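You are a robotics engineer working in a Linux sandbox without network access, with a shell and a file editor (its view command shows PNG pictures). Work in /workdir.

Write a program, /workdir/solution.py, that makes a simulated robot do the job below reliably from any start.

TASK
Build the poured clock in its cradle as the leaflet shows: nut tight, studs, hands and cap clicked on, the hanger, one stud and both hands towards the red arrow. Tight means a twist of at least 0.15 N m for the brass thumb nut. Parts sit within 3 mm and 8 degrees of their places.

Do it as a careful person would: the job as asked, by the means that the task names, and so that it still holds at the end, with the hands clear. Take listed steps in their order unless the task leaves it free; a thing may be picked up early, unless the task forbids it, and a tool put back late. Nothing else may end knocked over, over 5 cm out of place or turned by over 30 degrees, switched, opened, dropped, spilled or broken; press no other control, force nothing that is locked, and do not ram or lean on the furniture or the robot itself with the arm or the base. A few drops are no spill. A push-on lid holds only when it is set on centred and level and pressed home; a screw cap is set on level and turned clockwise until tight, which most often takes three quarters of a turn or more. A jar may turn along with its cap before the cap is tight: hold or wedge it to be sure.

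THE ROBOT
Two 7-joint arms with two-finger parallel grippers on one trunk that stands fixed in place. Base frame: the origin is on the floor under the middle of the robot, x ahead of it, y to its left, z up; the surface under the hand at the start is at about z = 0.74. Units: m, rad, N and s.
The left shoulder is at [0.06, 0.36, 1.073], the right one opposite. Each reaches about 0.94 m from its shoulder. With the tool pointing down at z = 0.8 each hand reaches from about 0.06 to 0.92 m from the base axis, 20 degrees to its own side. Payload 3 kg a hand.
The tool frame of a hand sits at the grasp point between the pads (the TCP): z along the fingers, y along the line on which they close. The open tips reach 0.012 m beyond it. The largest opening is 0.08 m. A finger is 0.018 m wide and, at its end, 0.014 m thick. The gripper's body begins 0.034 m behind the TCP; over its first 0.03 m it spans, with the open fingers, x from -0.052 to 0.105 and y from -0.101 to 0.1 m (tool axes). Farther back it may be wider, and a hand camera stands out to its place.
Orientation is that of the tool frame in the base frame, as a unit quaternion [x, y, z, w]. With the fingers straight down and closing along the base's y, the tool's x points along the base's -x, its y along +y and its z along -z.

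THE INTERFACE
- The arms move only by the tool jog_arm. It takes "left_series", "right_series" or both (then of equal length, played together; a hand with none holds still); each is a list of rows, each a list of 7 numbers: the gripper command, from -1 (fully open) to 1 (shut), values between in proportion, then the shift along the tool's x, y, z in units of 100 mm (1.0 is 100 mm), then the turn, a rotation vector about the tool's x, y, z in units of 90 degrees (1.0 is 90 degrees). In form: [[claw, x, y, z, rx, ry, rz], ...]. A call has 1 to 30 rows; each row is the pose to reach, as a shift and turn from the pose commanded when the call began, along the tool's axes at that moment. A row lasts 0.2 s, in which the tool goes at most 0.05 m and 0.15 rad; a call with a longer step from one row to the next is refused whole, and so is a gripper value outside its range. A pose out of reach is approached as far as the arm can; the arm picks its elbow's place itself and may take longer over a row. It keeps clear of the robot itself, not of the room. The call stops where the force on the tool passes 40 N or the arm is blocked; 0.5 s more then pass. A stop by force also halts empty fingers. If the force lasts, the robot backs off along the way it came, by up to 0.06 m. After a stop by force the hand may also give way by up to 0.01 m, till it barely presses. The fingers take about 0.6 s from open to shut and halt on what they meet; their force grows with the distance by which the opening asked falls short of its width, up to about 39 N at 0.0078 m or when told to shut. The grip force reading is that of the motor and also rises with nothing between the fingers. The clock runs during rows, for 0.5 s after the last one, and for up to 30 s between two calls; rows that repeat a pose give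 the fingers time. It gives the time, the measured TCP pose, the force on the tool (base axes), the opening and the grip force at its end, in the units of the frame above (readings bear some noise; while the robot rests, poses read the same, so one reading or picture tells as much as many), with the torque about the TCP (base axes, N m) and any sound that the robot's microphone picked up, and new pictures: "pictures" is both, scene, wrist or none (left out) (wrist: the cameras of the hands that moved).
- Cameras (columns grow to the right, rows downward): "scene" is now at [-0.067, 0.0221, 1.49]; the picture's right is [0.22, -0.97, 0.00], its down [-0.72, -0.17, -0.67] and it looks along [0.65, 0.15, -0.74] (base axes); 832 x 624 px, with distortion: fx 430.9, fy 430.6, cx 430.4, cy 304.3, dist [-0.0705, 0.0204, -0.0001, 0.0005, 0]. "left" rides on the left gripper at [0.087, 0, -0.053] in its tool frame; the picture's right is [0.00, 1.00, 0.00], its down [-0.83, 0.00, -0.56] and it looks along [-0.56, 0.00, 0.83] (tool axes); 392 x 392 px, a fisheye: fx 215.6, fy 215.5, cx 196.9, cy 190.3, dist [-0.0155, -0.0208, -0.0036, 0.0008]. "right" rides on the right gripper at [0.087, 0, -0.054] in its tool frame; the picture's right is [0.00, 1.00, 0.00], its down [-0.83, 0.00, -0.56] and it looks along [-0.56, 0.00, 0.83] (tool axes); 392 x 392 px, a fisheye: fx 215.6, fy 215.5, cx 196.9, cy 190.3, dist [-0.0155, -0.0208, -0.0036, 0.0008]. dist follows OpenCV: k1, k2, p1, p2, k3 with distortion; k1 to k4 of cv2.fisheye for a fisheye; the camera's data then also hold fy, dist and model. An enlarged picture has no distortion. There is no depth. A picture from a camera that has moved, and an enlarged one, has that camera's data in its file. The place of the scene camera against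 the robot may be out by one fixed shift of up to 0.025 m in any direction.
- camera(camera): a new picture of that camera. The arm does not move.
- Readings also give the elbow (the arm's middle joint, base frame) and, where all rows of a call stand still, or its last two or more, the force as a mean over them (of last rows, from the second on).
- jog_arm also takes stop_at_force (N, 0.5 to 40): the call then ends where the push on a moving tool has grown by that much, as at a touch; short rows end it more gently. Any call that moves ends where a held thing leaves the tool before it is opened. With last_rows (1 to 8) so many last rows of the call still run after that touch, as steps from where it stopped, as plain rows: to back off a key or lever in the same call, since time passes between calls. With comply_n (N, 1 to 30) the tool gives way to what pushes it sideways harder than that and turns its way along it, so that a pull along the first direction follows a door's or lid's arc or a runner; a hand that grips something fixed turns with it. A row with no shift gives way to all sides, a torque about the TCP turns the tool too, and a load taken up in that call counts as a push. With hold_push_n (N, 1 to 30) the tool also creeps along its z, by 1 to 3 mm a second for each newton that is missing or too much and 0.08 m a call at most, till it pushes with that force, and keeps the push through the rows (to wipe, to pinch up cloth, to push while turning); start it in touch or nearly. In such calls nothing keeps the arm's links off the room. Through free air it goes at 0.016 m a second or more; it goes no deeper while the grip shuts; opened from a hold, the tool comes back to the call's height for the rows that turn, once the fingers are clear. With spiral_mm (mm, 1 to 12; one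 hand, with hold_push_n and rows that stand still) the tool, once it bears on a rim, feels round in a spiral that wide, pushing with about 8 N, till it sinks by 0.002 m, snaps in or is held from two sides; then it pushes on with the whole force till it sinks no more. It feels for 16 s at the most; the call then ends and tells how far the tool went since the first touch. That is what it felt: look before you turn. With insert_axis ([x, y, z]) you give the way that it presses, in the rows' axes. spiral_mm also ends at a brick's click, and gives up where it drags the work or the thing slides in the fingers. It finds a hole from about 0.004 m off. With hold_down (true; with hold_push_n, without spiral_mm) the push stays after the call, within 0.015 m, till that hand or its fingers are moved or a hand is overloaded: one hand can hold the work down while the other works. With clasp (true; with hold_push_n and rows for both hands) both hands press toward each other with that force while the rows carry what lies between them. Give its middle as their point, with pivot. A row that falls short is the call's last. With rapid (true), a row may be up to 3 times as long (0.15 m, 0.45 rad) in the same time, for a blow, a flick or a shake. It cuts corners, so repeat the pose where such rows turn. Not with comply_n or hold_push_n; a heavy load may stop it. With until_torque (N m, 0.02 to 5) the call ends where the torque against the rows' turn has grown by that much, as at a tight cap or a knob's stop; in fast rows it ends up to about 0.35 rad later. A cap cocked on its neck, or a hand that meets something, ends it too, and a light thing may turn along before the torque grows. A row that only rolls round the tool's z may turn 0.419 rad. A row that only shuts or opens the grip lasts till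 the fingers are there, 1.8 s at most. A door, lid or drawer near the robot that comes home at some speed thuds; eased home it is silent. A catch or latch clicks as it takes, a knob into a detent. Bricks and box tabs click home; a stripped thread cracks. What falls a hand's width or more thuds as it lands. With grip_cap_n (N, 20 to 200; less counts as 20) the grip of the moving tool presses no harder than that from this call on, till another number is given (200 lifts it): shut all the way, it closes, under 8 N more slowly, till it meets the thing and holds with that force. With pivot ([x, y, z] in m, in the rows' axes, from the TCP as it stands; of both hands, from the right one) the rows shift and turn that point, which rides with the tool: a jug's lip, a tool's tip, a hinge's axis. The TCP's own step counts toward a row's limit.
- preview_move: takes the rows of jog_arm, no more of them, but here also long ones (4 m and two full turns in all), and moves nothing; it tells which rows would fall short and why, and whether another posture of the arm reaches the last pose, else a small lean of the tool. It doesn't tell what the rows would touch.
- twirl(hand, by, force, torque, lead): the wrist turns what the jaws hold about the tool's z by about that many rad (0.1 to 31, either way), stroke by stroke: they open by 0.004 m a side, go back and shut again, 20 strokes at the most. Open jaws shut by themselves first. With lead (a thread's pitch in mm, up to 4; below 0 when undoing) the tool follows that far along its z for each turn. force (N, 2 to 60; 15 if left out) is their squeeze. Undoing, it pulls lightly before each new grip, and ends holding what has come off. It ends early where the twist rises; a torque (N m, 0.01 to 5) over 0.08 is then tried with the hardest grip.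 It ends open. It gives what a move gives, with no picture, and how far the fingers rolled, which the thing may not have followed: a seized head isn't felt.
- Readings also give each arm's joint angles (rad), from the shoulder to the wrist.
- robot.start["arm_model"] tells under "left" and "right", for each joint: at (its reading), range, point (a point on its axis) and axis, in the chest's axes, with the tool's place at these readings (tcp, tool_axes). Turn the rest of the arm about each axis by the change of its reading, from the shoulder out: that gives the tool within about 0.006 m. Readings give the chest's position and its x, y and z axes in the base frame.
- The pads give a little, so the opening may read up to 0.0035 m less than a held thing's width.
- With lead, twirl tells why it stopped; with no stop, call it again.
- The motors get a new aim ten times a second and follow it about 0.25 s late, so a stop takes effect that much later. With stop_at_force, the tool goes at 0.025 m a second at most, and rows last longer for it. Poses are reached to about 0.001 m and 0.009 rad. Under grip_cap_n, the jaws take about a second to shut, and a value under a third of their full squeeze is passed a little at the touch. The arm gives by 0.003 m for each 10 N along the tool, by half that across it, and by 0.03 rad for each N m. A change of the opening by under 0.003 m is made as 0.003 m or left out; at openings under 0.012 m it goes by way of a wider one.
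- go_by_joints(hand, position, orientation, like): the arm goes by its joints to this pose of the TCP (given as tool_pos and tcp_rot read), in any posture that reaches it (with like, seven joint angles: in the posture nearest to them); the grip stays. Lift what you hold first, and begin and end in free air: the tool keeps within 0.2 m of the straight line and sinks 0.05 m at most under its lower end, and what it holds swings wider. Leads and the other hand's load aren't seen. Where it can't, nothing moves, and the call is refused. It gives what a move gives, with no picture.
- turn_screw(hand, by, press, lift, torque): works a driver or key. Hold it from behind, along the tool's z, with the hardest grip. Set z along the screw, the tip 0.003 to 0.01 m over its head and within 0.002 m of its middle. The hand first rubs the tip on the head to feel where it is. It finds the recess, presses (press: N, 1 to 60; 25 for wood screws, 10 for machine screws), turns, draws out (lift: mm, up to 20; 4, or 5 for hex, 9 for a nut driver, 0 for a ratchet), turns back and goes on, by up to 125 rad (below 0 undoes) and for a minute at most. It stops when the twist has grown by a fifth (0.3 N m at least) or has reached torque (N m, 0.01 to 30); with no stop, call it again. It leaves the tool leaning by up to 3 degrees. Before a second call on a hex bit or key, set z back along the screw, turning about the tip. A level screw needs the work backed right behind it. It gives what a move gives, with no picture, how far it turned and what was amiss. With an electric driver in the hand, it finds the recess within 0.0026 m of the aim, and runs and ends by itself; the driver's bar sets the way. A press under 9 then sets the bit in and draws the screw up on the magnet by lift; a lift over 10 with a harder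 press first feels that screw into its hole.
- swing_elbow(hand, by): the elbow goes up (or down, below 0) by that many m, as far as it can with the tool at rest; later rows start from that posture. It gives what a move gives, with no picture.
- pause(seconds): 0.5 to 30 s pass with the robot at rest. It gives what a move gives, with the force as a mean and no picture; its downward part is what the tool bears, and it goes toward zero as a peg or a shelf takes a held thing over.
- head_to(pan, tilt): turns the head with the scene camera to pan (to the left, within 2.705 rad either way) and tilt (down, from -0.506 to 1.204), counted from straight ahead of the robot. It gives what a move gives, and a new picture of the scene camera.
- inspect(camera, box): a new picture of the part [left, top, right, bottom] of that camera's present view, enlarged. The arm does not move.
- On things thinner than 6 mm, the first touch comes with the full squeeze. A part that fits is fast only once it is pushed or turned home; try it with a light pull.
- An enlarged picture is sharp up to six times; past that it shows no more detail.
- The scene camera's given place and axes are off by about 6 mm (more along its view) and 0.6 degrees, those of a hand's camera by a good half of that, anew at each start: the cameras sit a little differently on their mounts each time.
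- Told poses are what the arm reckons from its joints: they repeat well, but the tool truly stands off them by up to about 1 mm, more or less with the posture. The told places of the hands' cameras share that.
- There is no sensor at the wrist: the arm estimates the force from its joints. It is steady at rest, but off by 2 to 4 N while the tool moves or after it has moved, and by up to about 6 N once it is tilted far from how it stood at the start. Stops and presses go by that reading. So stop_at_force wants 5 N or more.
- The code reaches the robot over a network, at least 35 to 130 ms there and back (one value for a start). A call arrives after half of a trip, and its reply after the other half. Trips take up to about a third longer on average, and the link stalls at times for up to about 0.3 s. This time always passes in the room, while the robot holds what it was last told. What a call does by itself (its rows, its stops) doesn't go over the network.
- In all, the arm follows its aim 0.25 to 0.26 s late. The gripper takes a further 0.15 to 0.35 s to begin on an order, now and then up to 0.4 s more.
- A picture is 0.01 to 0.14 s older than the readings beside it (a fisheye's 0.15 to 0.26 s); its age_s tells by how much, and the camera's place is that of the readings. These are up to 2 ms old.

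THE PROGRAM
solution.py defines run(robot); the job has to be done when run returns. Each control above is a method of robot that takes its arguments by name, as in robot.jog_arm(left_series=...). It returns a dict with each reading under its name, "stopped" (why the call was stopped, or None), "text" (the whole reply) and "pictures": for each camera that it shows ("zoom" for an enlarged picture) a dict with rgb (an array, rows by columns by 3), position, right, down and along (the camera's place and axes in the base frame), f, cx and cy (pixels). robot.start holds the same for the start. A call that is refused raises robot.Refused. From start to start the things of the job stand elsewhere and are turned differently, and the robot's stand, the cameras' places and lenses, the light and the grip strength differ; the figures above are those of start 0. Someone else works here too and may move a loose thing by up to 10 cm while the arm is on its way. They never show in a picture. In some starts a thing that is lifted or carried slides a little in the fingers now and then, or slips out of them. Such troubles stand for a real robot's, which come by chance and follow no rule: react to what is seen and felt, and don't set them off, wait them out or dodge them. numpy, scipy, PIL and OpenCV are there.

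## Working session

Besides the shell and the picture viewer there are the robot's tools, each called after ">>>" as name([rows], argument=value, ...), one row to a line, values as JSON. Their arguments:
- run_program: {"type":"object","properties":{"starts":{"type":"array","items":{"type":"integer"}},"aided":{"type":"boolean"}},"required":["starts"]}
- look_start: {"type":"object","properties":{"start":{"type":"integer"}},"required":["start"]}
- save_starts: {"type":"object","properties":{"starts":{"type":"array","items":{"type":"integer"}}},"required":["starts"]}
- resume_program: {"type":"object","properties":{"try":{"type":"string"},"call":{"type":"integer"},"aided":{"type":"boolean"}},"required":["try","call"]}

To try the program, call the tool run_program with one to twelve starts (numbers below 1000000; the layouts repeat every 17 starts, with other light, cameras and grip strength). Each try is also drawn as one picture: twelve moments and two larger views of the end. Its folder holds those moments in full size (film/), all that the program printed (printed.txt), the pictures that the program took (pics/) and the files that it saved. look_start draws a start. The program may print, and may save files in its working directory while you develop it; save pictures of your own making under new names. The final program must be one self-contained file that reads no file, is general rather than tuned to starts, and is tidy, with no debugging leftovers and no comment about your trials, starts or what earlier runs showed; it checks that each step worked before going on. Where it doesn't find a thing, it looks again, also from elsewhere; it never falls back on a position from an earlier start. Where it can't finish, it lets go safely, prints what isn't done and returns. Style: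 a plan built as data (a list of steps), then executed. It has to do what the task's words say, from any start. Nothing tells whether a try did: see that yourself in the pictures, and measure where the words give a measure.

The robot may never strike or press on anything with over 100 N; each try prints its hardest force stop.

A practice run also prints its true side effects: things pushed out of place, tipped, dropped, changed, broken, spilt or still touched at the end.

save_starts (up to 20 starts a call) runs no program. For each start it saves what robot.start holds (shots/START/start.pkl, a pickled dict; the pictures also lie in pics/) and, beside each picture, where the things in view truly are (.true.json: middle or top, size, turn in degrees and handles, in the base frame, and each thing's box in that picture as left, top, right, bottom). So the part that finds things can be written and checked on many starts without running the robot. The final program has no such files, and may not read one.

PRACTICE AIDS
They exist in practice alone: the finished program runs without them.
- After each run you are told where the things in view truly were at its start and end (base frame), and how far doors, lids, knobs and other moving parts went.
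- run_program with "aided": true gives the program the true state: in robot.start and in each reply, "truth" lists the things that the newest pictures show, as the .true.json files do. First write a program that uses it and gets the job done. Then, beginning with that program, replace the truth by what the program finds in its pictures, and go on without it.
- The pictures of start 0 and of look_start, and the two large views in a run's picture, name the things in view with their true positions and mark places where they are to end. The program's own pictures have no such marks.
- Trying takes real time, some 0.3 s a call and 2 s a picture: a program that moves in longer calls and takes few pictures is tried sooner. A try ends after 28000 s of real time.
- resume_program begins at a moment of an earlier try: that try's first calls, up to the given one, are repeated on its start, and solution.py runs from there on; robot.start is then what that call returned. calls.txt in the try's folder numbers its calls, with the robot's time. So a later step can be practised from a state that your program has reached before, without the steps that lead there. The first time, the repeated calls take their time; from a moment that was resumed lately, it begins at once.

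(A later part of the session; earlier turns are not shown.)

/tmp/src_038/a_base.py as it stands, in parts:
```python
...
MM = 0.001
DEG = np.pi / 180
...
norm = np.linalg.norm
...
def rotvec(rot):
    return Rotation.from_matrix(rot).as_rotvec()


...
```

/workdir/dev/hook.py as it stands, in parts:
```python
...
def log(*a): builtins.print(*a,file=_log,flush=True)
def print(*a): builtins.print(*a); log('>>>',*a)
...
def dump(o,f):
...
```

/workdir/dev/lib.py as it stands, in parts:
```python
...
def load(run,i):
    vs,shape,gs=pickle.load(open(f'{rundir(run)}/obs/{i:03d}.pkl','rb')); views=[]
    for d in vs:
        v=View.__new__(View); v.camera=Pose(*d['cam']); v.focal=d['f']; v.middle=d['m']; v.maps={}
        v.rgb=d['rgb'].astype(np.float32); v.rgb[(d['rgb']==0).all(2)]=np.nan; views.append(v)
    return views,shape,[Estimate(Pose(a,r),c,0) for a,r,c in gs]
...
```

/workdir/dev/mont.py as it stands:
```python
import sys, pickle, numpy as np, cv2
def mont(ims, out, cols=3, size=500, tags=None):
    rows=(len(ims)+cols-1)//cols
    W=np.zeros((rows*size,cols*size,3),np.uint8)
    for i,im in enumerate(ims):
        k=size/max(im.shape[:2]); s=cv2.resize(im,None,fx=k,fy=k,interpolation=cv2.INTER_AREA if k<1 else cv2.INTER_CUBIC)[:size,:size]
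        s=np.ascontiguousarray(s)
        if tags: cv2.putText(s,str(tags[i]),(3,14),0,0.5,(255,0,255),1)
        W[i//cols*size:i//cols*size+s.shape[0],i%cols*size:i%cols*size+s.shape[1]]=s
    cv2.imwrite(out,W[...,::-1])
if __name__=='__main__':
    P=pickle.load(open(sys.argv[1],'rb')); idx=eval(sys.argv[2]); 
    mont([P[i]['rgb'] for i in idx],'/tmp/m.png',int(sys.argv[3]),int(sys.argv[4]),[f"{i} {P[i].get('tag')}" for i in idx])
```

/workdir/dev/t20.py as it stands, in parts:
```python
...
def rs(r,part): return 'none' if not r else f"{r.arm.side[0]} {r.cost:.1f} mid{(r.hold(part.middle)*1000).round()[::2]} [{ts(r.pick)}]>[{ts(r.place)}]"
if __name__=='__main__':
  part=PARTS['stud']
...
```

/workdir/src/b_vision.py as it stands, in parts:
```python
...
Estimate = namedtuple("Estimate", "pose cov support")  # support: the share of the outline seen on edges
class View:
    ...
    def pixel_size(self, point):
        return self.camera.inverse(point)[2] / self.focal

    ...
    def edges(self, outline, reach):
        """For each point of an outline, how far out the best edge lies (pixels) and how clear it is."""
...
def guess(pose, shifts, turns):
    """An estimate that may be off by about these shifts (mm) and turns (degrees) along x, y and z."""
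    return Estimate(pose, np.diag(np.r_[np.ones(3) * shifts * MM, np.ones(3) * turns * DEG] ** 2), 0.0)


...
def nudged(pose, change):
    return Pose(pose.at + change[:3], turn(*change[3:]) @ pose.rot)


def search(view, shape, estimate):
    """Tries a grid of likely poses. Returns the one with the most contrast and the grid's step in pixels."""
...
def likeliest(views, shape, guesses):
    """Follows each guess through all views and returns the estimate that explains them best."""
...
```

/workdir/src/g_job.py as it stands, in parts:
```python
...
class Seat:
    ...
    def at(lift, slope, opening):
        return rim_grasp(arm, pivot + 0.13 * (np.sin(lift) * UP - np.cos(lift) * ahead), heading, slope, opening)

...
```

View /tmp/m.png

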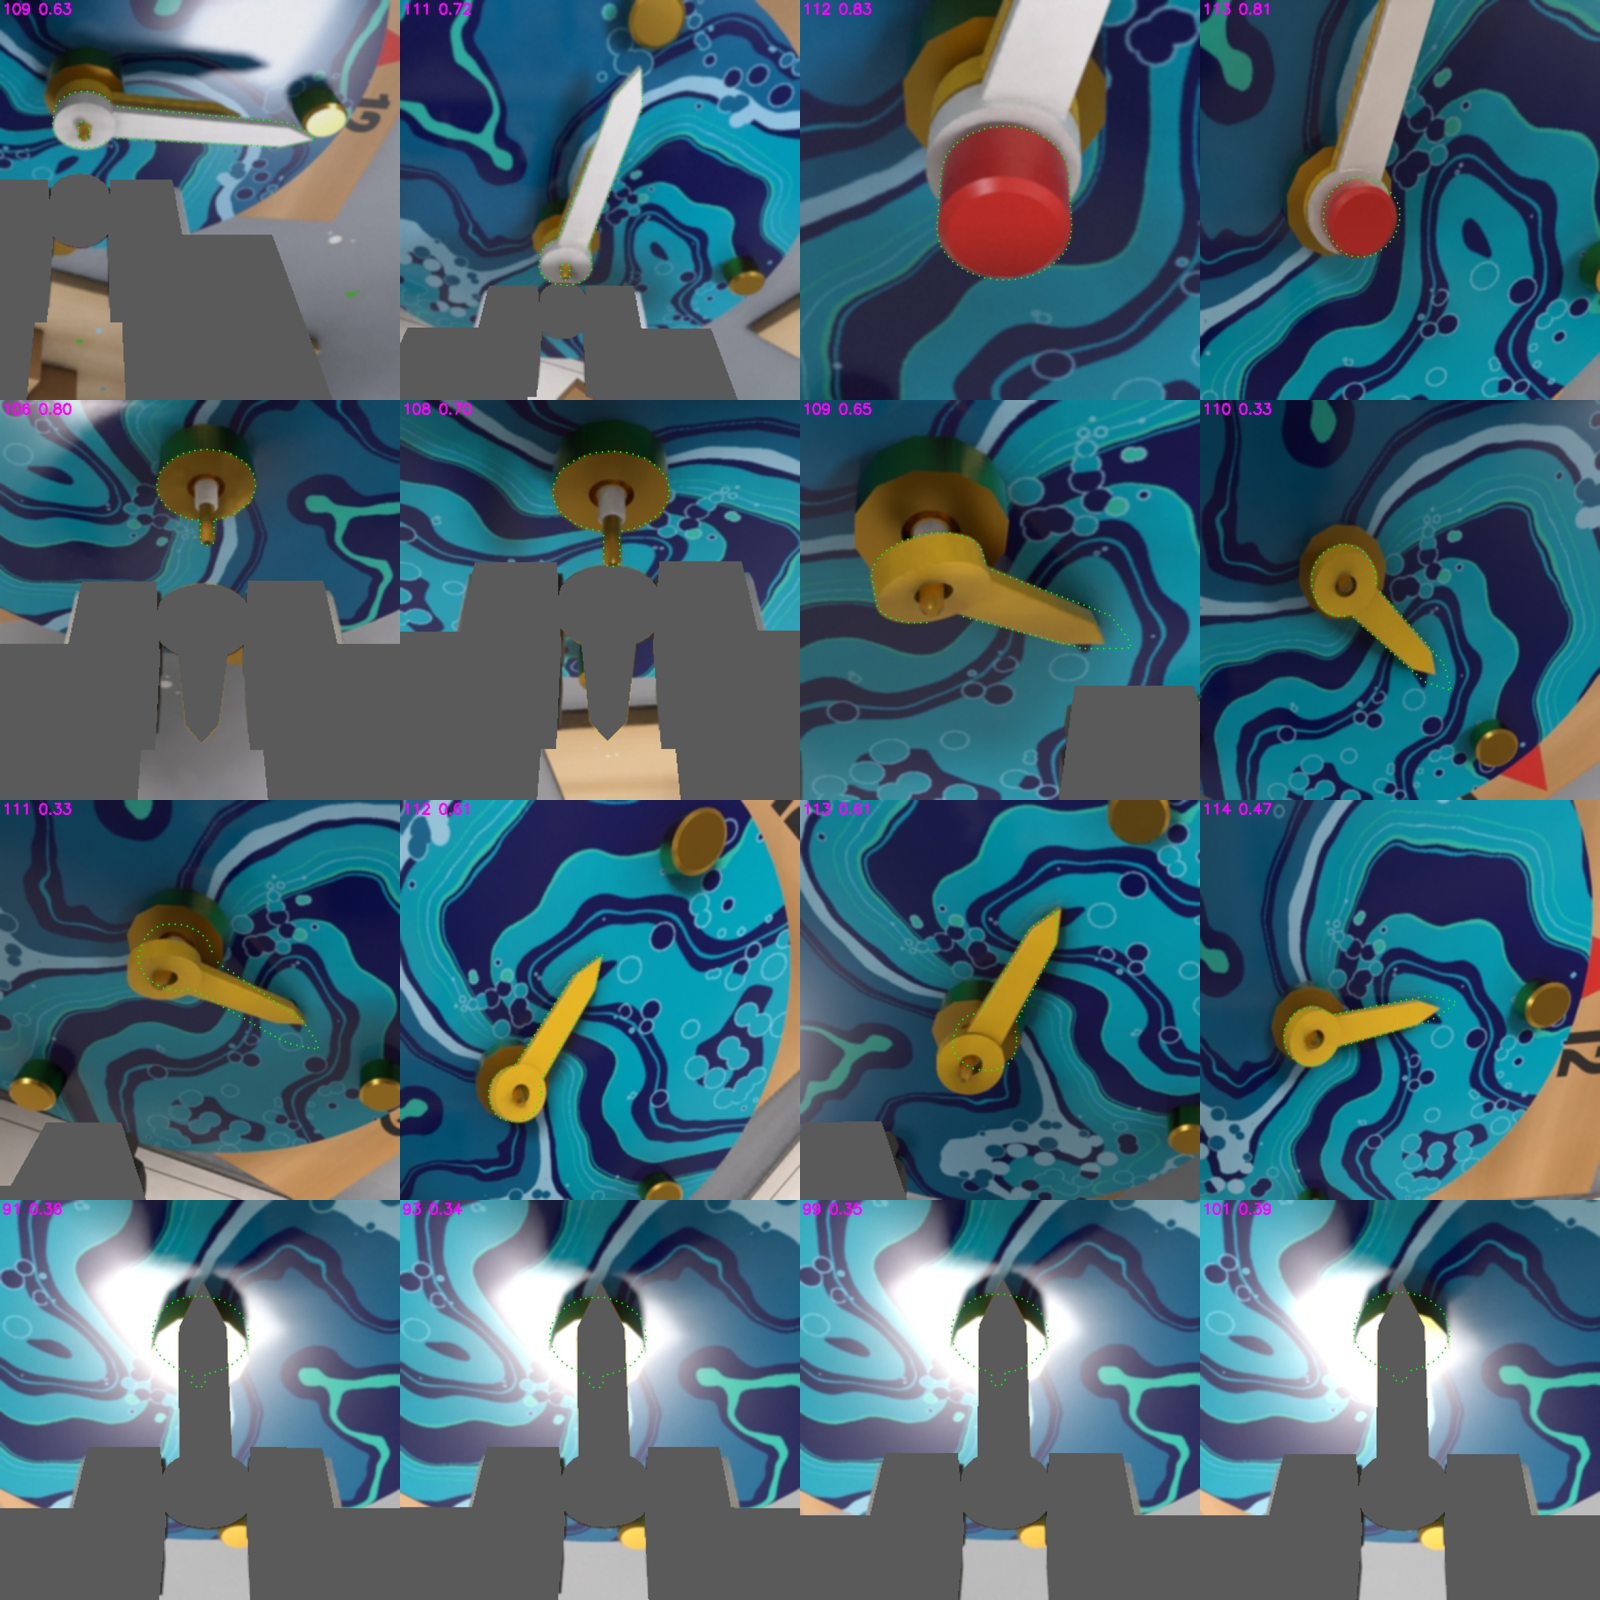

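```bash
cd /workdir; cat > dev/t24.py <<'EOF'
import re,glob,numpy as np
from collections import defaultdict
sup=defaultdict(list)
for f in sorted(glob.glob('/workdir/runs/0[34]*/log.txt')):
    n=int(f.split('/')[-2][:3])
    if n<38: continue
    step=None; rows=[]; last=None; out=defaultdict(list)
    for l in open(f):
        m=re.match(r'=== step (\d+)',l)
        if m: step=int(m[1])
        m=re.match(r'\s+obs\d+ (\S+) s([\d.]+)',l)
        if m: sup[m[1],'stud' if 4<=step<=7 else step].append(float(m[2]))
        m=re.match(r'\d+ \d+s insert<seat_part . \[\s*(\S+)\s+(\S+)\s+(\S+)\s*\]',l)
        if m: last=float(m[3])
        m=re.match(r'\d+ \d+s lower<insert . \[\s*(\S+)\s+(\S+)\s+(\S+)\s*\].*F\[.*\s(\S+)\]',l)
        if m:
            lead={1:9,3:20,8:12.5,9:6.5,10:3.5}.get(step,4.2)
            out['stud' if 4<=step<=7 else step].append(f"{float(m[3])-(last-lead-2):.1f}{'T' if 'stopped' in l else ''}")
    print(f.split('/')[-2],' | '.join(f"{k}: {' '.join(v[:12])}" for k,v in out.items()))
for k,v in sorted(sup.items(),key=str): print(k,len(v),np.sort(v)[:9],np.median(v))
EOF
python3 dev/t24.py
```

```text
038_start0 1: 1.7T | 3: -1.3 | stud: 2.6T -0.7T -1.3 -1.7 -1.1 | 8: 0.5T | 9: -0.8T | 10: -1.7
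038_start2 1: 6.9T 6.0T 6.0T 6.0T -0.5 | 3: -1.4T | stud: -0.1 -0.1 -0.1 -0.3T | 8: 7.2T 11.3T 2.3T -1.6 -1.2
038_start3 1: 5.7T 5.1T 5.2T 4.4T -1.5 | 3: -1.7 | stud: 1.9T -0.8 -1.5 -0.7T
038_start8 1: 5.1T 6.0T -0.7
039_start5 1: -0.9 | 3: -1.2 | stud: 1.9 -1.0 -0.8 -0.3 -0.6 | 8: -1.5 | 9: -1.4 | 10: -1.1
039_start8 1: -1.0 | 3: -0.7 | stud: 4.2T -0.1T 3.3T -0.7T -0.5 2.6T 2.2T 2.7T 2.7T 2.5T 2.6T 2.5T | 8: -1.0
040_start10 1: 6.2T 6.4T -1.2 | 3: -0.3T | stud: -0.2 0.8T 0.0 0.3T | 8: -0.9 | 9: -1.6 | 10: -0.2
040_start6 
040_start7 1: -0.6T | 3: -0.7 | stud: 2.8T -0.9T 0.2T -0.3 2.7T 3.5T -0.3T | 8: -1.0T | 9: -0.7 | 10: -0.2
040_start9 1: 5.4T 5.7T 4.4T 5.7T 5.1T 5.3T 5.5T 5.7T 5.7T 5.2T 4.6T 5.9T | 3: -1.6 | stud: 2.9T 0.0 2.1T -0.2 -0.4 -0.5 | 8: -1.5 | 9: -1.9 | 10: -1.3
041_start11 1: -1.3 | 3: -1.7 | stud: -0.7 0.0T -0.7 -0.7 -0.6 | 8: -1.3 | 9: -2.0 | 10: -0.6
041_start12 1: -0.2T | 3: 0.0T | stud: 3.3T -0.3 1.1T 0.5 0.8 | 8: -0.6 | 9: -1.0 | 10: 2.2T 1.0
041_start13 1: -0.8T | 3: -1.4 | stud: -0.5 -0.3T -0.2 -0.9 | 8: -0.9 | 9: -0.9 | 10: 0.0
041_start6 1: 5.1T -0.3 | 3: -2.6 | stud: 2.4T -1.1 -1.8 1.8T | 8: -1.4 | 9: -1.0 | 10: -2.0
042_start12 
043_start12 
044_start11 
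045_start11 
046_start1 1: 5.8T -0.8 | 3: -1.4 | stud: -0.7T 2.1T -0.9T -0.4T -0.4 | 8: -2.0 | 9: -1.9 | 10: -0.9
046_start14 1: -1.9 | 3: 2.4T | stud: -0.9 -0.2 -0.8 -1.7T | 8: -2.3 | 9: -1.0 | 10: -1.9
046_start15 1: -1.2 | 3: -1.6 | stud: 2.4T -0.7 -0.3 1.7T -0.8
046_start16 1: -1.2 | 3: -1.5 | stud: 2.3T -0.6T 2.3T -0.7 -0.6 -0.5 | 8: -1.8 | 9: 5.8T -1.3 | 10: -0.6
046_start2 1: 8.3T 0.9 | 3: -0.3T | stud: 2.8T -0.5 -0.4T -0.7 0.1 | 8: -0.3 | 9: -0.8 | 10: 0.3
046_start3 1: 6.4T 5.7T 5.8T 5.7T 5.8T 5.3T -1.2 | 3: -1.8 | stud: 2.7T -1.8 2.7T -1.1T -0.7 -0.8T | 8: -2.0 | 9: -1.8 | 10: -0.9
046_start4 1: -0.9 | 3: -1.0T | stud: 2.9T 0.9T 1.2T 3.7T 4.7T 5.2T 1.1T 1.3 | 8: 0.7T | 9: -0.2T | 10: 3.5T 1.4T
046_start8 1: -1.4 | 3: -1.7 | stud: -0.5 -1.1 2.7T -1.1T 4.2T 0.4 | 8: 1.4T
('calibrate<get_ready', 0) 44 [0.71 0.72 0.72 0.73 0.73 0.73 0.73 0.73 0.73] 0.74
('check_cradle<fit_face', 2) 17 [0.53 0.56 0.56 0.56 0.57 0.59 0.65 0.65 0.66] 0.66
('check_load<put_down', 'stud') 6 [0.65 0.69 0.76 0.76 0.78 0.89] 0.76
('check_load<sight', 'stud') 166 [0.38 0.42 0.43 0.44 0.44 0.46 0.47 0.47 0.48] 0.825
('check_load<sight', 1) 47 [0.37 0.55 0.63 0.65 0.69 0.7  0.71 0.72 0.72] 0.82
('check_load<sight', 10) 31 [0.54 0.63 0.67 0.7  0.71 0.73 0.74 0.74 0.75] 0.78
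('check_load<sight', 3) 40 [0.72 0.75 0.8  0.81 0.82 0.82 0.83 0.83 0.83] 0.86
('check_load<sight', 8) 48 [0.24 0.25 0.6  0.6  0.68 0.7  0.7  0.71 0.72] 0.8
('check_load<sight', 9) 34 [0.2  0.31 0.39 0.4  0.63 0.72 0.75 0.77 0.79] 0.835
('glance<click_on', 'stud') 116 [0.34 0.6  0.61 0.61 0.61 0.62 0.62 0.62 0.62] 0.7
('glance<click_on', 10) 26 [0.64 0.65 0.75 0.82 0.82 0.82 0.82 0.83 0.83] 0.835
('glance<click_on', 8) 25 [0.55 0.57 0.61 0.65 0.72 0.75 0.78 0.79 0.81] 0.83
('glance<click_on', 9) 21 [0.78 0.83 0.83 0.83 0.85 0.86 0.86 0.86 0.86] 0.88
('hold_face<fit_face', 2) 34 [0.63 0.64 0.65 0.65 0.66 0.66 0.76 0.78 0.79] 0.81
('identify<measure', 'stud') 110 [0.18 0.4  0.41 0.42 0.43 0.43 0.45 0.45 0.45] 0.87
('identify<measure', 0) 22 [0.94 0.94 0.94 0.94 0.95 0.95 0.95 0.96 0.96] 0.96
('identify<measure', 1) 46 [0.04 0.18 0.65 0.68 0.69 0.69 0.7  0.71 0.72] 0.82
('identify<measure', 10) 22 [0.44 0.75 0.76 0.77 0.78 0.81 0.82 0.88 0.88] 0.895
('identify<measure', 2) 44 [0.94 0.94 0.94 0.94 0.94 0.94 0.94 0.94 0.94] 0.95
('identify<measure', 3) 23 [0.42 0.73 0.76 0.81 0.81 0.83 0.83 0.83 0.84] 0.84
('identify<measure', 8) 35 [0.33 0.33 0.35 0.37 0.44 0.47 0.52 0.53 0.58] 0.91
('identify<measure', 9) 18 [0.07 0.79 0.93 0.94 0.94 0.94 0.94 0.95 0.95] 0.95
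('lay_face<fit_face', 2) 9 [0.62 0.72 0.77 0.78 0.78 0.79 0.79 0.79 0.81] 0.78
('lift_face<fit_face', 2) 20 [0.46 0.47 0.6  0.71 0.73 0.8  0.82 0.83 0.83] 0.84
('locate_nut<fit_nut', 3) 23 [0.74 0.77 0.78 0.78 0.79 0.79 0.79 0.8  0.8 ] 0.81
('locate_nut<look_into', 3) 2 [0.78 0.79] 0.785
('locate_nut<screw', 3) 26 [0.69 0.74 0.75 0.76 0.76 0.76 0.76 0.77 0.77] 0.78
('read_skew<_', 3) 93 [0.88 0.88 0.88 0.88 0.92 0.92 0.93 0.93 0.93] 0.95
('sight<insert', 'stud') 150 [0.71 0.72 0.72 0.73 0.75 0.75 0.75 0.75 0.76] 0.81
('sight<insert', 1) 45 [0.01 0.81 0.81 0.82 0.82 0.82 0.85 0.86 0.86] 0.88
('sight<insert', 10) 30 [0.51 0.57 0.63 0.65 0.71 0.71 0.71 0.71 0.72] 0.765
('sight<insert', 3) 40 [0.56 0.62 0.64 0.65 0.65 0.65 0.66 0.66 0.67] 0.69
('sight<insert', 8) 45 [0.32 0.33 0.34 0.34 0.35 0.36 0.39 0.46 0.47] 0.78
('sight<insert', 9) 30 [0.48 0.55 0.55 0.62 0.67 0.69 0.7  0.7  0.71] 0.76
('sight<pick', 'stud') 180 [0.54 0.57 0.59 0.6  0.61 0.61 0.61 0.61 0.62] 0.81
('sight<pick', 1) 44 [0.81 0.82 0.82 0.82 0.83 0.84 0.84 0.85 0.85] 0.875
('sight<pick', 10) 30 [0.79 0.8  0.87 0.9  0.9  0.9  0.9  0.91 0.92] 0.92
('sight<pick', 3) 42 [0.58 0.65 0.67 0.7  0.74 0.75 0.75 0.77 0.78] 0.805
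('sight<pick', 8) 46 [0.56 0.62 0.72 0.81 0.83 0.84 0.84 0.85 0.85] 0.89
('sight<pick', 9) 32 [0.81 0.86 0.88 0.89 0.89 0.89 0.89 0.9  0.9 ] 0.9
```

```bash
cd /workdir; cat > dev/t25.py <<'EOF'
import re,glob,numpy as np,pickle
for f in sorted(glob.glob('/workdir/runs/0[34]*/log.txt')):
    n=int(f.split('/')[-2][:3])
    if n<38: continue
    try: z=pickle.load(open(f.replace('log.txt','state4.pkl'),'rb'))['job']['clock'][1][2]*1000
    except Exception: continue
    step=None; out=[]; fz=[]; sz=[]; prev=''
    for l in open(f):
        m=re.match(r'=== step (\d+)',l)
        if m: step=int(m[1])
        m=re.match(r'\d+ \d+s lower<press (.) \[\s*(\S+)\s+(\S+)\s+(\S+)\s*\].*ln (\S+)',l)
        if m and 'lower<press' in prev and abs(int(m[5]))<3: out.append(f"{m[1]}{float(m[4])-{8:822.0,9:827.8,10:836.6}.get(step,812.5):.1f}")
        m=re.match(r'\s+obs\d+ (read_skew|sight<insert)\S* s\S+ \[\s*(\S+)\s+(\S+)\s+(\S+)\s*\]',l)
        if m and m[1]=='read_skew': fz.append(float(m[4])-46)
        prev=l
    print(f.split('/')[-2],f"clock {z:.1f} face {np.mean(fz):.1f}",' '.join(out))
EOF
python3 dev/t25.py; W=170 X='survey\|route' dev/lg 046_start4 4 7 | grep "insert\|load"
```

```text
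038_start0 clock 741.8 face 741.2 l0.2 l-0.2 l0.0 l0.0 l-0.7 l-1.0 l-0.5
038_start2 clock 740.6 face 740.9 l-0.7 l-0.7 l-0.7
038_start3 clock 740.9 face 740.0 r-0.9 l-0.5 r-1.0
039_start5 clock 741.2 face 740.4 r-0.6 l-0.7 r-1.0 r-1.4 r-1.1
039_start8 clock 740.6 face 740.3 l-0.9 l-0.2 l-0.5 l-0.2 l-0.9
040_start10 clock 739.8 face 739.9 r-0.9 l-1.0 l-1.0 r-0.9 l-1.7 r-1.8 r-1.2
040_start7 clock 740.2 face 740.1 r-0.7 l-0.2 l-0.3 r-1.1 r-1.5 l-1.0 l-0.4
040_start9 clock 741.2 face 740.6 r-0.7 l-0.3 r-0.6 r-0.5 r-1.1 r-1.8 r-1.1
041_start11 clock 740.7 face 740.4 l0.1 r-1.2 l0.0 l0.0 l0.0 l-0.2 l-0.6 l-0.9 l-0.6
041_start12 clock 739.9 face 740.8 l0.0 l0.0 l0.1 r-0.1 r-0.2 l0.2 l-0.9 r-1.3 r-1.0
041_start13 clock 741.0 face 740.5 r-0.6 l-0.5 l-1.0 l-0.8 l-0.7
041_start6 clock 741.9 face 740.4 r-0.3 r-0.1 r-0.1 l-0.9 r-0.8 r-1.1 r-1.0
046_start1 clock 741.2 face 740.7 l-0.1 r-0.4 r-0.4 r-0.8 r-1.3 r-0.8
046_start14 clock 741.2 face 740.4 r-0.4 r-0.1 r-0.3 r-1.0 r-1.3 r-0.8
046_start15 clock 741.1 face 740.4 r0.0 r-0.4 r-0.1
046_start16 clock 740.9 face 739.7 l-1.3 r-0.6 l-0.8 l-1.1 r-1.0 r-1.5 r-1.0
046_start2 clock 740.4 face 740.9 l-0.7 l-0.4 r-0.1 l-1.2 l-1.4 l-1.0
046_start3 clock 740.8 face 740.1 l-0.6 r-1.0 l-0.8 l-0.5 l-1.2 r-2.0 r-1.5
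046_start4 clock 739.8 face 739.6 l-1.3 r-0.1 r0.1 l-1.1 l-1.8 r-0.9
046_start8 clock 740.6 face 740.2 l-0.5 l-0.6 l-0.9 l-0.8
 obs48 load<sight s0.82 [5.6 0.1 13.7] y180.0 t165.1 d[0.2 0.1 0.1]
 obs49 sight<insert s0.80 [778.5 54.2 791.4] y11.7 t0.0 d[-1.2 0.1 0.4] || stud[778, 50, 816]y-103t2 face[709, 40, 789]y11t0
 obs50 load<sight s0.76 [5.7 0.1 13.7] y180.0 t165.0 d[0,0.1 0,]
 obs51 sight<insert s0.81 [778.4 53.8 792,] y11.6 t0.0 d[0.1 0.4 0.6] || stud[776, 52, 804]y-157t2 face[709, 40, 789]y11t0
202 536s insert<seat_part r [780.3 54.5 814.6] hd 27 ln -15 rl 0 F[1,0,0] w11.3 
203 538s lower<insert r [780.1 54.5 811.3] hd 27 ln -15 rl 0 F[1,0,1] w11.3 TOUCH
205 540s insert<seat_part r [779.8 53.5 814.1] hd 26 ln -15 rl 1 F[1,0,0] w11.3 
206 542s lower<insert r [779.4 53.8 808.8] hd 26 ln -15 rl 1 F[1,0,2] w11.3 TOUCH
 obs58 load<sight s0.87 [0.2 0.2 13.1] y-180.0 t179.5 d[0.1 0.2 0.5]
 obs59 sight<insert s0.82 [722.2 -29.5 791.6] y-78.3 t0.0 d[-2.1 0.6 0.3] || stud[724, -29, 816]y58t0 face[709, 40, 789]y11t0
 obs60 load<sight s0.83 [0.6 0.2 12.9] y-180.0 t178.8 d[0.3 0,0.3]
 obs61 sight<insert s0.83 [722.1 -29.5 792,] y-78.3 t0.0 d[0,0,0.4] || stud[726, -30, 804]y-21t1 face[709, 40, 789]y11t0
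252 625s insert<seat_part r [722.7 -29.8 812.2] hd 27 ln 1 rl 0 F[0,1,0] w11.5 
253 627s lower<insert r [722.9 -29.3 807.2] hd 27 ln 1 rl 0 F[0,0,1] w11.5 TOUCH
 obs68 load<sight s0.89 [2.5 0.2 12.5] y180.0 t174.8 d[0.1 0.2 0.7]
 obs69 sight<insert s0.80 [695.3 110,791.4] y101.7 t0.0 d[0.1 0.4 0.4] || stud[696, 108, 818]y-39t0 nut[709, 40, 796]y76t0
 obs70 load<sight s0.81 [2.7 0.2 12.3] y180.0 t176.5 d[0.2 0,0.2]
 obs71 sight<insert s0.82 [695.3 109.9 792,] y101.7 t0.0 d[0,0,0.5] || stud[695, 109, 805]y-118t0 nut[709, 40, 796]y76t0
293 694s insert<seat_part r [697.2 110.9 812,] hd 41 ln -4 rl 0 F[1,0,0] w11.5 
294 696s lower<insert r [697.2 110.9 809.5] hd 41 ln -3 rl 0 F[1,0,1] w11.5 TOUCH
296 698s insert<seat_part r [695.8 111,812.4] hd 42 ln -4 rl 0 F[1,0,1] w11.5 
297 699s lower<insert r [696.1 111.1 810.9] hd 42 ln -3 rl 0 F[1,-1,-1] w11.5 TOUCH
299 701s insert<seat_part r [698,112.1 812,] hd 41 ln -4 rl 0 F[1,-1,0] w11.5 
300 702s lower<insert r [698.2 112.5 811,] hd 41 ln -3 rl 0 F[1,-1,1] w11.5 TOUCH
302 704s insert<seat_part r [697.3 110.5 812.2] hd 42 ln -3 rl 0 F[1,1,0] w11.5 
303 706s lower<insert r [697.3 110.7 807.1] hd 42 ln -3 rl 0 F[1,0,1] w11.5 TOUCH
 obs78 load<sight s0.87 [6.5 0.2 14.5] y180.0 t178.9 d[0.1 0.2 0.2]
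 obs79 sight<insert s0.82 [639.8 26.2 791.8] y-168.3 t0.0 d[0.3 0.8 0,] || stud[641, 27, 816]y-32t3 cradle[694, 36, 763]y-166t0
 obs80 load<sight s0.78 [6.6 0.2 14.2] y180.0 t179.3 d[0.2 0,0.2]
 obs81 sight<insert s0.85 [639.5 27,791.9] y-168.3 t0.0 d[0.2 0.8 0.1] || stud[641, 26, 805]y-112t2 cradle[694, 36, 763]y-166t0
346 775s insert<seat_part r [646.1 29.7 813.1] hd 26 ln 1 rl 0 F[1,0,1] w11.3 
347 777s lower<insert r [645.7 29.8 808.2] hd 26 ln 1 rl 0 F[0,-1,5] w11.3 
```

```bash
cd /workdir; cat > dev/t26.py <<'EOF'
from lib import *
import re
from collections import defaultdict
def observe2(view, shape, estimate, sb):
    prior = estimate.cov + guess(None, 0.3, 0.05).cov
    pose, step = search(view, shape, estimate._replace(cov=prior))
    stiffness = np.zeros((7,7)); stiffness[:6,:6]=np.linalg.inv(prior); stiffness[6,6]=1/sb**2; swell=0
    for reach in np.geomspace(max(2.5 * step, 1.5 * MM / view.pixel_size(pose.at)), 4, 7).round().astype(int):
        outline = view.outline(shape, pose)
        offsets, clear, visible = view.edges(outline, reach)
        slopes = np.c_[view.slopes(outline, pose),np.ones(len(offsets))]
        weights = clear / (1 + ((offsets-swell) / (0.4 * reach)) ** 2) ** 2 * 25 / (visible.sum() + 25)
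        cov = np.linalg.inv(stiffness + slopes.T @ (weights[:, None] * slopes))
        back = np.r_[estimate.pose.at - pose.at, rotvec(estimate.pose.rot @ pose.rot.T),0]
        change=cov @ (slopes.T @ (weights * offsets) + stiffness @ back)
        pose = nudged(pose, change[:6]); swell=change[6]
    return Estimate(pose, cov[:6,:6], (clear / (1 + ((offsets-swell) / 1.5) ** 4)).sum() / (visible.sum() + 5)),swell
if __name__=='__main__':
  res=defaultdict(list)
  for f in sorted(glob.glob('/workdir/runs/04[016]*/log.txt')):
    run=f.split('/')[-2]; step=None
    for l in open(f):
        m=re.match(r'=== step (\d+)',l)
        if m: step=int(m[1])
        m=re.match(r'\s+obs(\d+) (glance|sight<pick|sight<insert|check_load)\S* s([\d.]+)',l)
        if not m or float(m[3])<0.55: continue
        views,shape,gs=load(run,int(m[1])); v=views[0]; g=gs[0]
        if m[2]=='check_load': v.camera=v.camera
        row=[]
        for sb in (1e-3,1.5):
            try: e,sw=observe2(v,shape,g,sb)
            except Trouble: break
            row+=[(e.pose.at-g.pose.at)[2]*1000,e.pose.at[2]*1000,e.support]
        else: res[m[2],'stud' if 4<=step<=7 else step].append(row+[sw,v.pixel_size(g.pose.at)*1000])
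  pickle.dump(dict(res),open('/tmp/res.pkl','wb'))
  for k,v in sorted(res.items(),key=str):
    v=np.array(v); print(k,len(v),'dz old %.2f±%.2f new %.2f±%.2f | z old %.1f±%.2f new %.1f±%.2f | sup %.2f %.2f | swell %.2f±%.2f px %.2f'%(v[:,0].mean(),v[:,0].std(),v[:,3].mean(),v[:,3].std(),v[:,1].mean(),v[:,1].std(),v[:,4].mean(),v[:,4].std(),v[:,2].mean(),v[:,5].mean(),v[:,6].mean(),v[:,6].std(),v[:,7].mean()))
EOF
cd dev; time python3 t26.py
```

```text
('check_load', 'stud') 120 dz old -0.04±0.72 new 0.03±0.54 | z old 13.3±1.26 new 13.3±1.18 | sup 0.80 0.82 | swell 0.31±0.54 px 0.12
('check_load', 1) 34 dz old 0.74±1.53 new 0.72±1.48 | z old 17.7±2.38 new 17.7±2.33 | sup 0.81 0.81 | swell -0.03±0.20 px 1.01
('check_load', 10) 26 dz old -0.07±0.42 new 0.04±0.42 | z old 15.4±0.63 new 15.5±0.64 | sup 0.78 0.80 | swell 0.40±0.39 px 0.21
('check_load', 3) 30 dz old 0.18±0.43 new 0.13±0.41 | z old 15.5±0.97 new 15.4±0.96 | sup 0.86 0.87 | swell -0.25±0.18 px 0.16
('check_load', 8) 36 dz old -0.05±0.28 new -0.10±0.26 | z old 11.8±0.73 new 11.8±0.69 | sup 0.80 0.82 | swell -0.50±0.26 px 0.18
('check_load', 9) 26 dz old -0.00±0.29 new 0.03±0.25 | z old 11.8±0.73 new 11.8±0.68 | sup 0.84 0.85 | swell 0.01±0.29 px 0.21
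('glance', 'stud') 96 dz old -0.28±0.79 new -0.15±0.45 | z old 793.1±0.70 new 793.2±0.50 | sup 0.71 0.71 | swell -0.15±0.46 px 0.12
('glance', 10) 24 dz old 1.59±1.11 new 0.32±0.37 | z old 815.9±0.80 new 814.6±0.50 | sup 0.83 0.83 | swell 1.17±0.73 px 0.11
('glance', 8) 20 dz old -0.66±0.63 new -0.15±0.53 | z old 804.0±0.72 new 804.5±0.66 | sup 0.83 0.84 | swell -0.68±0.30 px 0.16
('glance', 9) 19 dz old 0.14±0.71 new -0.10±0.64 | z old 810.6±0.70 new 810.4±0.62 | sup 0.89 0.90 | swell 0.19±0.43 px 0.20
('sight<insert', 'stud') 115 dz old -0.35±0.51 new -0.30±0.44 | z old 792.2±0.63 new 792.2±0.62 | sup 0.80 0.83 | swell 0.15±0.46 px 0.14
('sight<insert', 1) 32 dz old -0.30±0.39 new -0.26±0.40 | z old 770.3±0.41 new 770.3±0.42 | sup 0.88 0.89 | swell -0.08±0.15 px 1.16
('sight<insert', 10) 26 dz old -0.48±0.82 new -0.83±0.61 | z old 813.3±0.76 new 813.0±0.58 | sup 0.76 0.85 | swell 0.72±0.26 px 0.24
('sight<insert', 3) 30 dz old -0.73±0.73 new -0.64±0.76 | z old 791.9±0.77 new 792.0±0.82 | sup 0.69 0.70 | swell -0.07±0.31 px 0.20
('sight<insert', 8) 26 dz old -0.29±0.99 new -0.64±0.83 | z old 803.8±0.75 new 803.5±0.63 | sup 0.78 0.82 | swell 0.58±0.42 px 0.22
('sight<insert', 9) 25 dz old -0.52±0.55 new -0.24±0.41 | z old 808.8±0.41 new 809.1±0.57 | sup 0.76 0.77 | swell -0.12±0.38 px 0.24
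('sight<pick', 'stud') 134 dz old -0.07±0.52 new -0.28±0.47 | z old 753.4±6.13 new 753.2±6.10 | sup 0.81 0.83 | swell 0.42±0.44 px 0.10
('sight<pick', 1) 32 dz old -0.04±0.38 new 0.17±0.43 | z old 747.4±2.91 new 747.6±2.93 | sup 0.87 0.88 | swell -0.28±0.30 px 0.27
('sight<pick', 10) 26 dz old 0.01±0.27 new -0.23±0.37 | z old 747.8±3.04 new 747.6±3.14 | sup 0.92 0.92 | swell 0.34±0.29 px 0.11
('sight<pick', 3) 32 dz old -0.08±0.33 new -0.08±0.37 | z old 744.9±4.34 new 744.9±4.29 | sup 0.81 0.82 | swell 0.09±0.36 px 0.11
('sight<pick', 8) 36 dz old -0.10±0.44 new -0.24±0.37 | z old 754.1±6.33 new 754.0±6.32 | sup 0.88 0.89 | swell -0.04±0.38 px 0.17
('sight<pick', 9) 26 dz old -0.19±0.53 new -0.61±0.40 | z old 757.3±0.44 new 756.8±0.37 | sup 0.91 0.91 | swell 0.40±0.21 px 0.20
real	0m40.648s
user	0m38.359s
sys	0m2.003s
```

```bash
cd /workdir; cat > dev/t27.py <<'EOF'
from t26 import *
import lib
old=lib.observe
rows=[]
for f in sorted(glob.glob('/workdir/runs/04[016]*/log.txt')):
    run=f.split('/')[-2]; step=None
    for l in open(f):
        m=re.match(r'=== step (\d+)',l)
        if m: step=int(m[1])
        m=re.match(r'\s+obs(\d+) (calibrate|identify|locate_nut)\S* s([\d.]+)',l)
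        if not m: continue
        views,shape,gs=load(run,int(m[1]))
        if m[2]=='calibrate':
            a=old(views[0],shape,gs[0]); b,sw=observe2(views[0],shape,gs[0],1.5); rows.append([*(b.pose.at-a.pose.at)*1000,sw,a.support,b.support]); continue
        lib.observe=old; a=likeliest(views,shape,gs)
        lib.observe=lambda *x:observe2(*x,1.5)[0]; b=likeliest(views,shape,gs)
        d=(b.pose.at-a.pose.at)*1000
        if norm(d)>0.8 or abs(a.pose.tilt-b.pose.tilt)>3*DEG or min(a.support,b.support)<0.7: print(run,step,m[1],m[2][:5],f"{a.support:.2f} {b.support:.2f}",d.round(1),f"tilt {a.pose.tilt/DEG:.0f} {b.pose.tilt/DEG:.0f}",flush=True)
print(np.mean(rows,0),np.std(rows,0))
EOF
cd dev; time python3 t27.py
```

```text
040_start10 3 36 locat 0.77 0.80 [ 0.4 -0.3 -0.7] tilt 0 0
040_start7 3 36 locat 0.77 0.80 [ 0.7  0.3 -1. ] tilt 0 0
040_start7 3 38 locat 0.82 0.83 [ 0.7  0.3 -0.9] tilt 0 0
040_start9 3 38 locat 0.79 0.81 [ 0.5  0.1 -0.7] tilt 0 0
041_start11 3 22 ident 0.42 0.42 [-0.  -0.1  0.3] tilt 25 25
041_start11 3 36 locat 0.76 0.77 [ 0.3  0.8 -1.1] tilt 0 0
041_start11 3 38 locat 0.78 0.80 [ 0.2  0.7 -0.9] tilt 0 0
041_start11 3 52 locat 0.78 0.80 [-0.  -0.6 -0.8] tilt 0 0
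041_start11 7 94 ident 0.46 0.53 [-3.1  0.3 -4.7] tilt 90 0
041_start12 2 20 ident 0.95 0.95 [ 0.3  0.1 -0.8] tilt 0 0
041_start12 3 42 locat 0.83 0.84 [ 0.5  0.1 -0.7] tilt 0 0
041_start12 4 56 ident 0.68 0.68 [-0.3 -0.   0.4] tilt 0 0
041_start13 3 42 locat 0.77 0.79 [ 0.6  0.2 -0.9] tilt 0 0
041_start13 3 44 locat 0.81 0.83 [ 0.5  0.2 -0.8] tilt 0 0
041_start6 3 45 locat 0.77 0.79 [ 0.5 -0.  -0.7] tilt 0 0
046_start1 3 38 locat 0.79 0.82 [ 0.5  0.3 -0.7] tilt 0 0
046_start1 3 40 locat 0.81 0.85 [ 0.6  0.3 -0.8] tilt 0 0
046_start1 3 44 locat 0.78 0.82 [ 0.5  0.1 -0.8] tilt 0 0
046_start1 3 46 locat 0.78 0.83 [ 0.6  0.1 -0.8] tilt 0 0
046_start1 3 52 locat 0.78 0.82 [ 0.6  0.1 -0.9] tilt 0 0
046_start1 3 54 locat 0.79 0.83 [ 0.7  0.1 -1. ] tilt 0 0
046_start14 1 4 ident 0.04 0.04 [ 0.2 -0.   0.9] tilt 3 3
046_start14 3 36 locat 0.76 0.78 [ 0.5  0.1 -0.7] tilt 0 0
046_start14 3 38 locat 0.79 0.81 [ 0.6  0.1 -0.8] tilt 0 0
046_start15 3 34 locat 0.77 0.79 [ 0.5  0.1 -0.7] tilt 0 0
046_start15 3 36 locat 0.82 0.84 [ 0.6  0.1 -0.9] tilt 0 0
046_start15 8 102 ident 0.81 0.87 [-0.2 -0.5  1. ] tilt 1 1
046_start15 8 110 ident 0.83 0.92 [-0.4 -0.3  0.9] tilt 1 1
046_start16 1 4 ident 0.17 0.16 [-1.  -2.5  2.2] tilt 15 9
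046_start16 3 38 locat 0.78 0.80 [ 0.4 -0.3 -0.7] tilt 0 0
046_start16 3 40 locat 0.82 0.84 [ 0.4 -0.3 -0.7] tilt 0 0
046_start2 1 13 ident 0.69 0.64 [-0.   0.   0.1] tilt 0 0
046_start2 3 35 locat 0.78 0.78 [ 0.5  0.2 -0.6] tilt 0 0
046_start2 3 37 locat 0.82 0.83 [ 0.5  0.2 -0.7] tilt 0 0
046_start3 3 34 locat 0.80 0.81 [ 0.5  0.1 -0.7] tilt 0 0
046_start3 3 36 locat 0.82 0.83 [ 0.5  0.1 -0.7] tilt 0 0
046_start3 10 100 ident 0.44 0.44 [-0.  -0.   0.1] tilt 0 0
046_start4 3 38 locat 0.69 0.78 [ 0.4 -0.3 -0.8] tilt 0 0
046_start4 3 40 locat 0.74 0.81 [ 0.4 -0.3 -0.9] tilt 0 0
046_start4 10 113 ident 0.81 0.85 [ 0.5  0.1 -0.7] tilt 0 0
046_start4 10 122 ident 0.82 0.85 [ 0.5  0.1 -0.6] tilt 0 0
046_start4 10 125 ident 0.75 0.82 [ 0.  -0.5 -0.7] tilt 0 0
046_start8 1 12 ident 0.69 0.69 [-0.7  0.5  1.1] tilt 0 0
046_start8 3 34 locat 0.76 0.79 [ 0.4 -0.3 -0.8] tilt 0 0
046_start8 3 36 locat 0.78 0.81 [ 0.4 -0.3 -0.9] tilt 0 0
046_start8 3 40 locat 0.78 0.82 [ 0.6  0.1 -0.9] tilt 0 0
046_start8 3 42 locat 0.81 0.83 [ 0.6  0.1 -0.9] tilt 0 0
046_start8 3 48 locat 0.76 0.79 [ 0.8  0.2 -1.2] tilt 0 0
046_start8 3 50 locat 0.81 0.82 [ 0.6  0.1 -0.9] tilt 0 0
046_start8 8 110 ident 0.33 0.37 [-0.  -0.1  0.4] tilt 2 3
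046_start8 8 112 ident 0.61 0.60 [-0.2  0.2  0.8] tilt 2 2
046_start8 8 114 ident 0.47 0.48 [-0.2 -0.1  0.5] tilt 3 3
046_start8 8 116 ident 0.33 0.37 [-0.1 -0.1  0.8] tilt 3 3
046_start8 8 118 ident 0.34 0.35 [-0.  0. -0.] tilt 1 1
046_start8 8 120 ident 0.58 0.58 [-0.5  0.4  2. ] tilt 2 2
046_start8 8 122 ident 0.64 0.64 [ 0.1 -0.  -0.3] tilt 1 1
046_start8 8 124 ident 0.44 0.43 [-0.5 -0.1  0.8] tilt 3 3
[ 0.48  0.01 -0.32 -0.25  0.74  0.74] [0.55 0.02 0.35 0.3  0.01 0.01]
real	1m59.766s
user	1m59.348s
sys	0m2.853s
```

```bash
cd /workdir; cat > dev/t28.py <<'EOF'
from t26 import *
import lib
old=lib.observe
rows=[]
for f in sorted(glob.glob('/workdir/runs/04[016]*/log.txt'))+sorted(glob.glob('/workdir/runs/03[89]*/log.txt')):
    run=f.split('/')[-2]; step=None; cal=[]; side=None; errs={'l':[],'r':[]}
    for l in open(f):
        m=re.match(r'=== step (\d+)',l)
        if m: step=int(m[1])
        m=re.match(r'\d+ \d+s travel<examine (.)',l)
        if m: side=m[1]
        m=re.match(r'\s+obs(\d+) (calibrate|identify|read_skew)\S* s([\d.]+) \[\s*\S+\s+\S+\s+(\S+)\s*\]',l)
        if not m: continue
        views,shape,gs=load(run,int(m[1]))
        if m[2]=='calibrate':
            a=old(views[0],shape,gs[0]); b,sw=observe2(views[0],shape,gs[0],1.5); cal.append((b.pose.at-a.pose.at)[2]*1000); continue
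        z=float(m[4])
        if float(m[3])<0.8: continue
        for zt in (740,749,754.4,757,786):
            if abs(z-zt)<2 and step!=1: errs[side].append(z-zt); break
    for s,c in zip('lr',cal):
        if len(errs[s])>1: rows.append((c,np.mean(errs[s]),len(errs[s]),s=='r'))
r=np.array(rows)
for s in (0,1):
    q=r[r[:,3]==s]; print(len(q),'old',q[:,1].mean().round(2),q[:,1].std().round(2),'new',(q[:,1]+q[:,0]).mean().round(2),(q[:,1]+q[:,0]).std().round(2),'corr',np.corrcoef(q[:,0],q[:,1])[0,1].round(2))
EOF
cd dev; time python3 t28.py
```

```text
15 old 0.45 0.42 new 0.21 0.51 corr 0.04
20 old 0.38 0.31 new 0.02 0.61 corr 0.48
real	0m3.441s
user	0m2.942s
sys	0m0.199s
```

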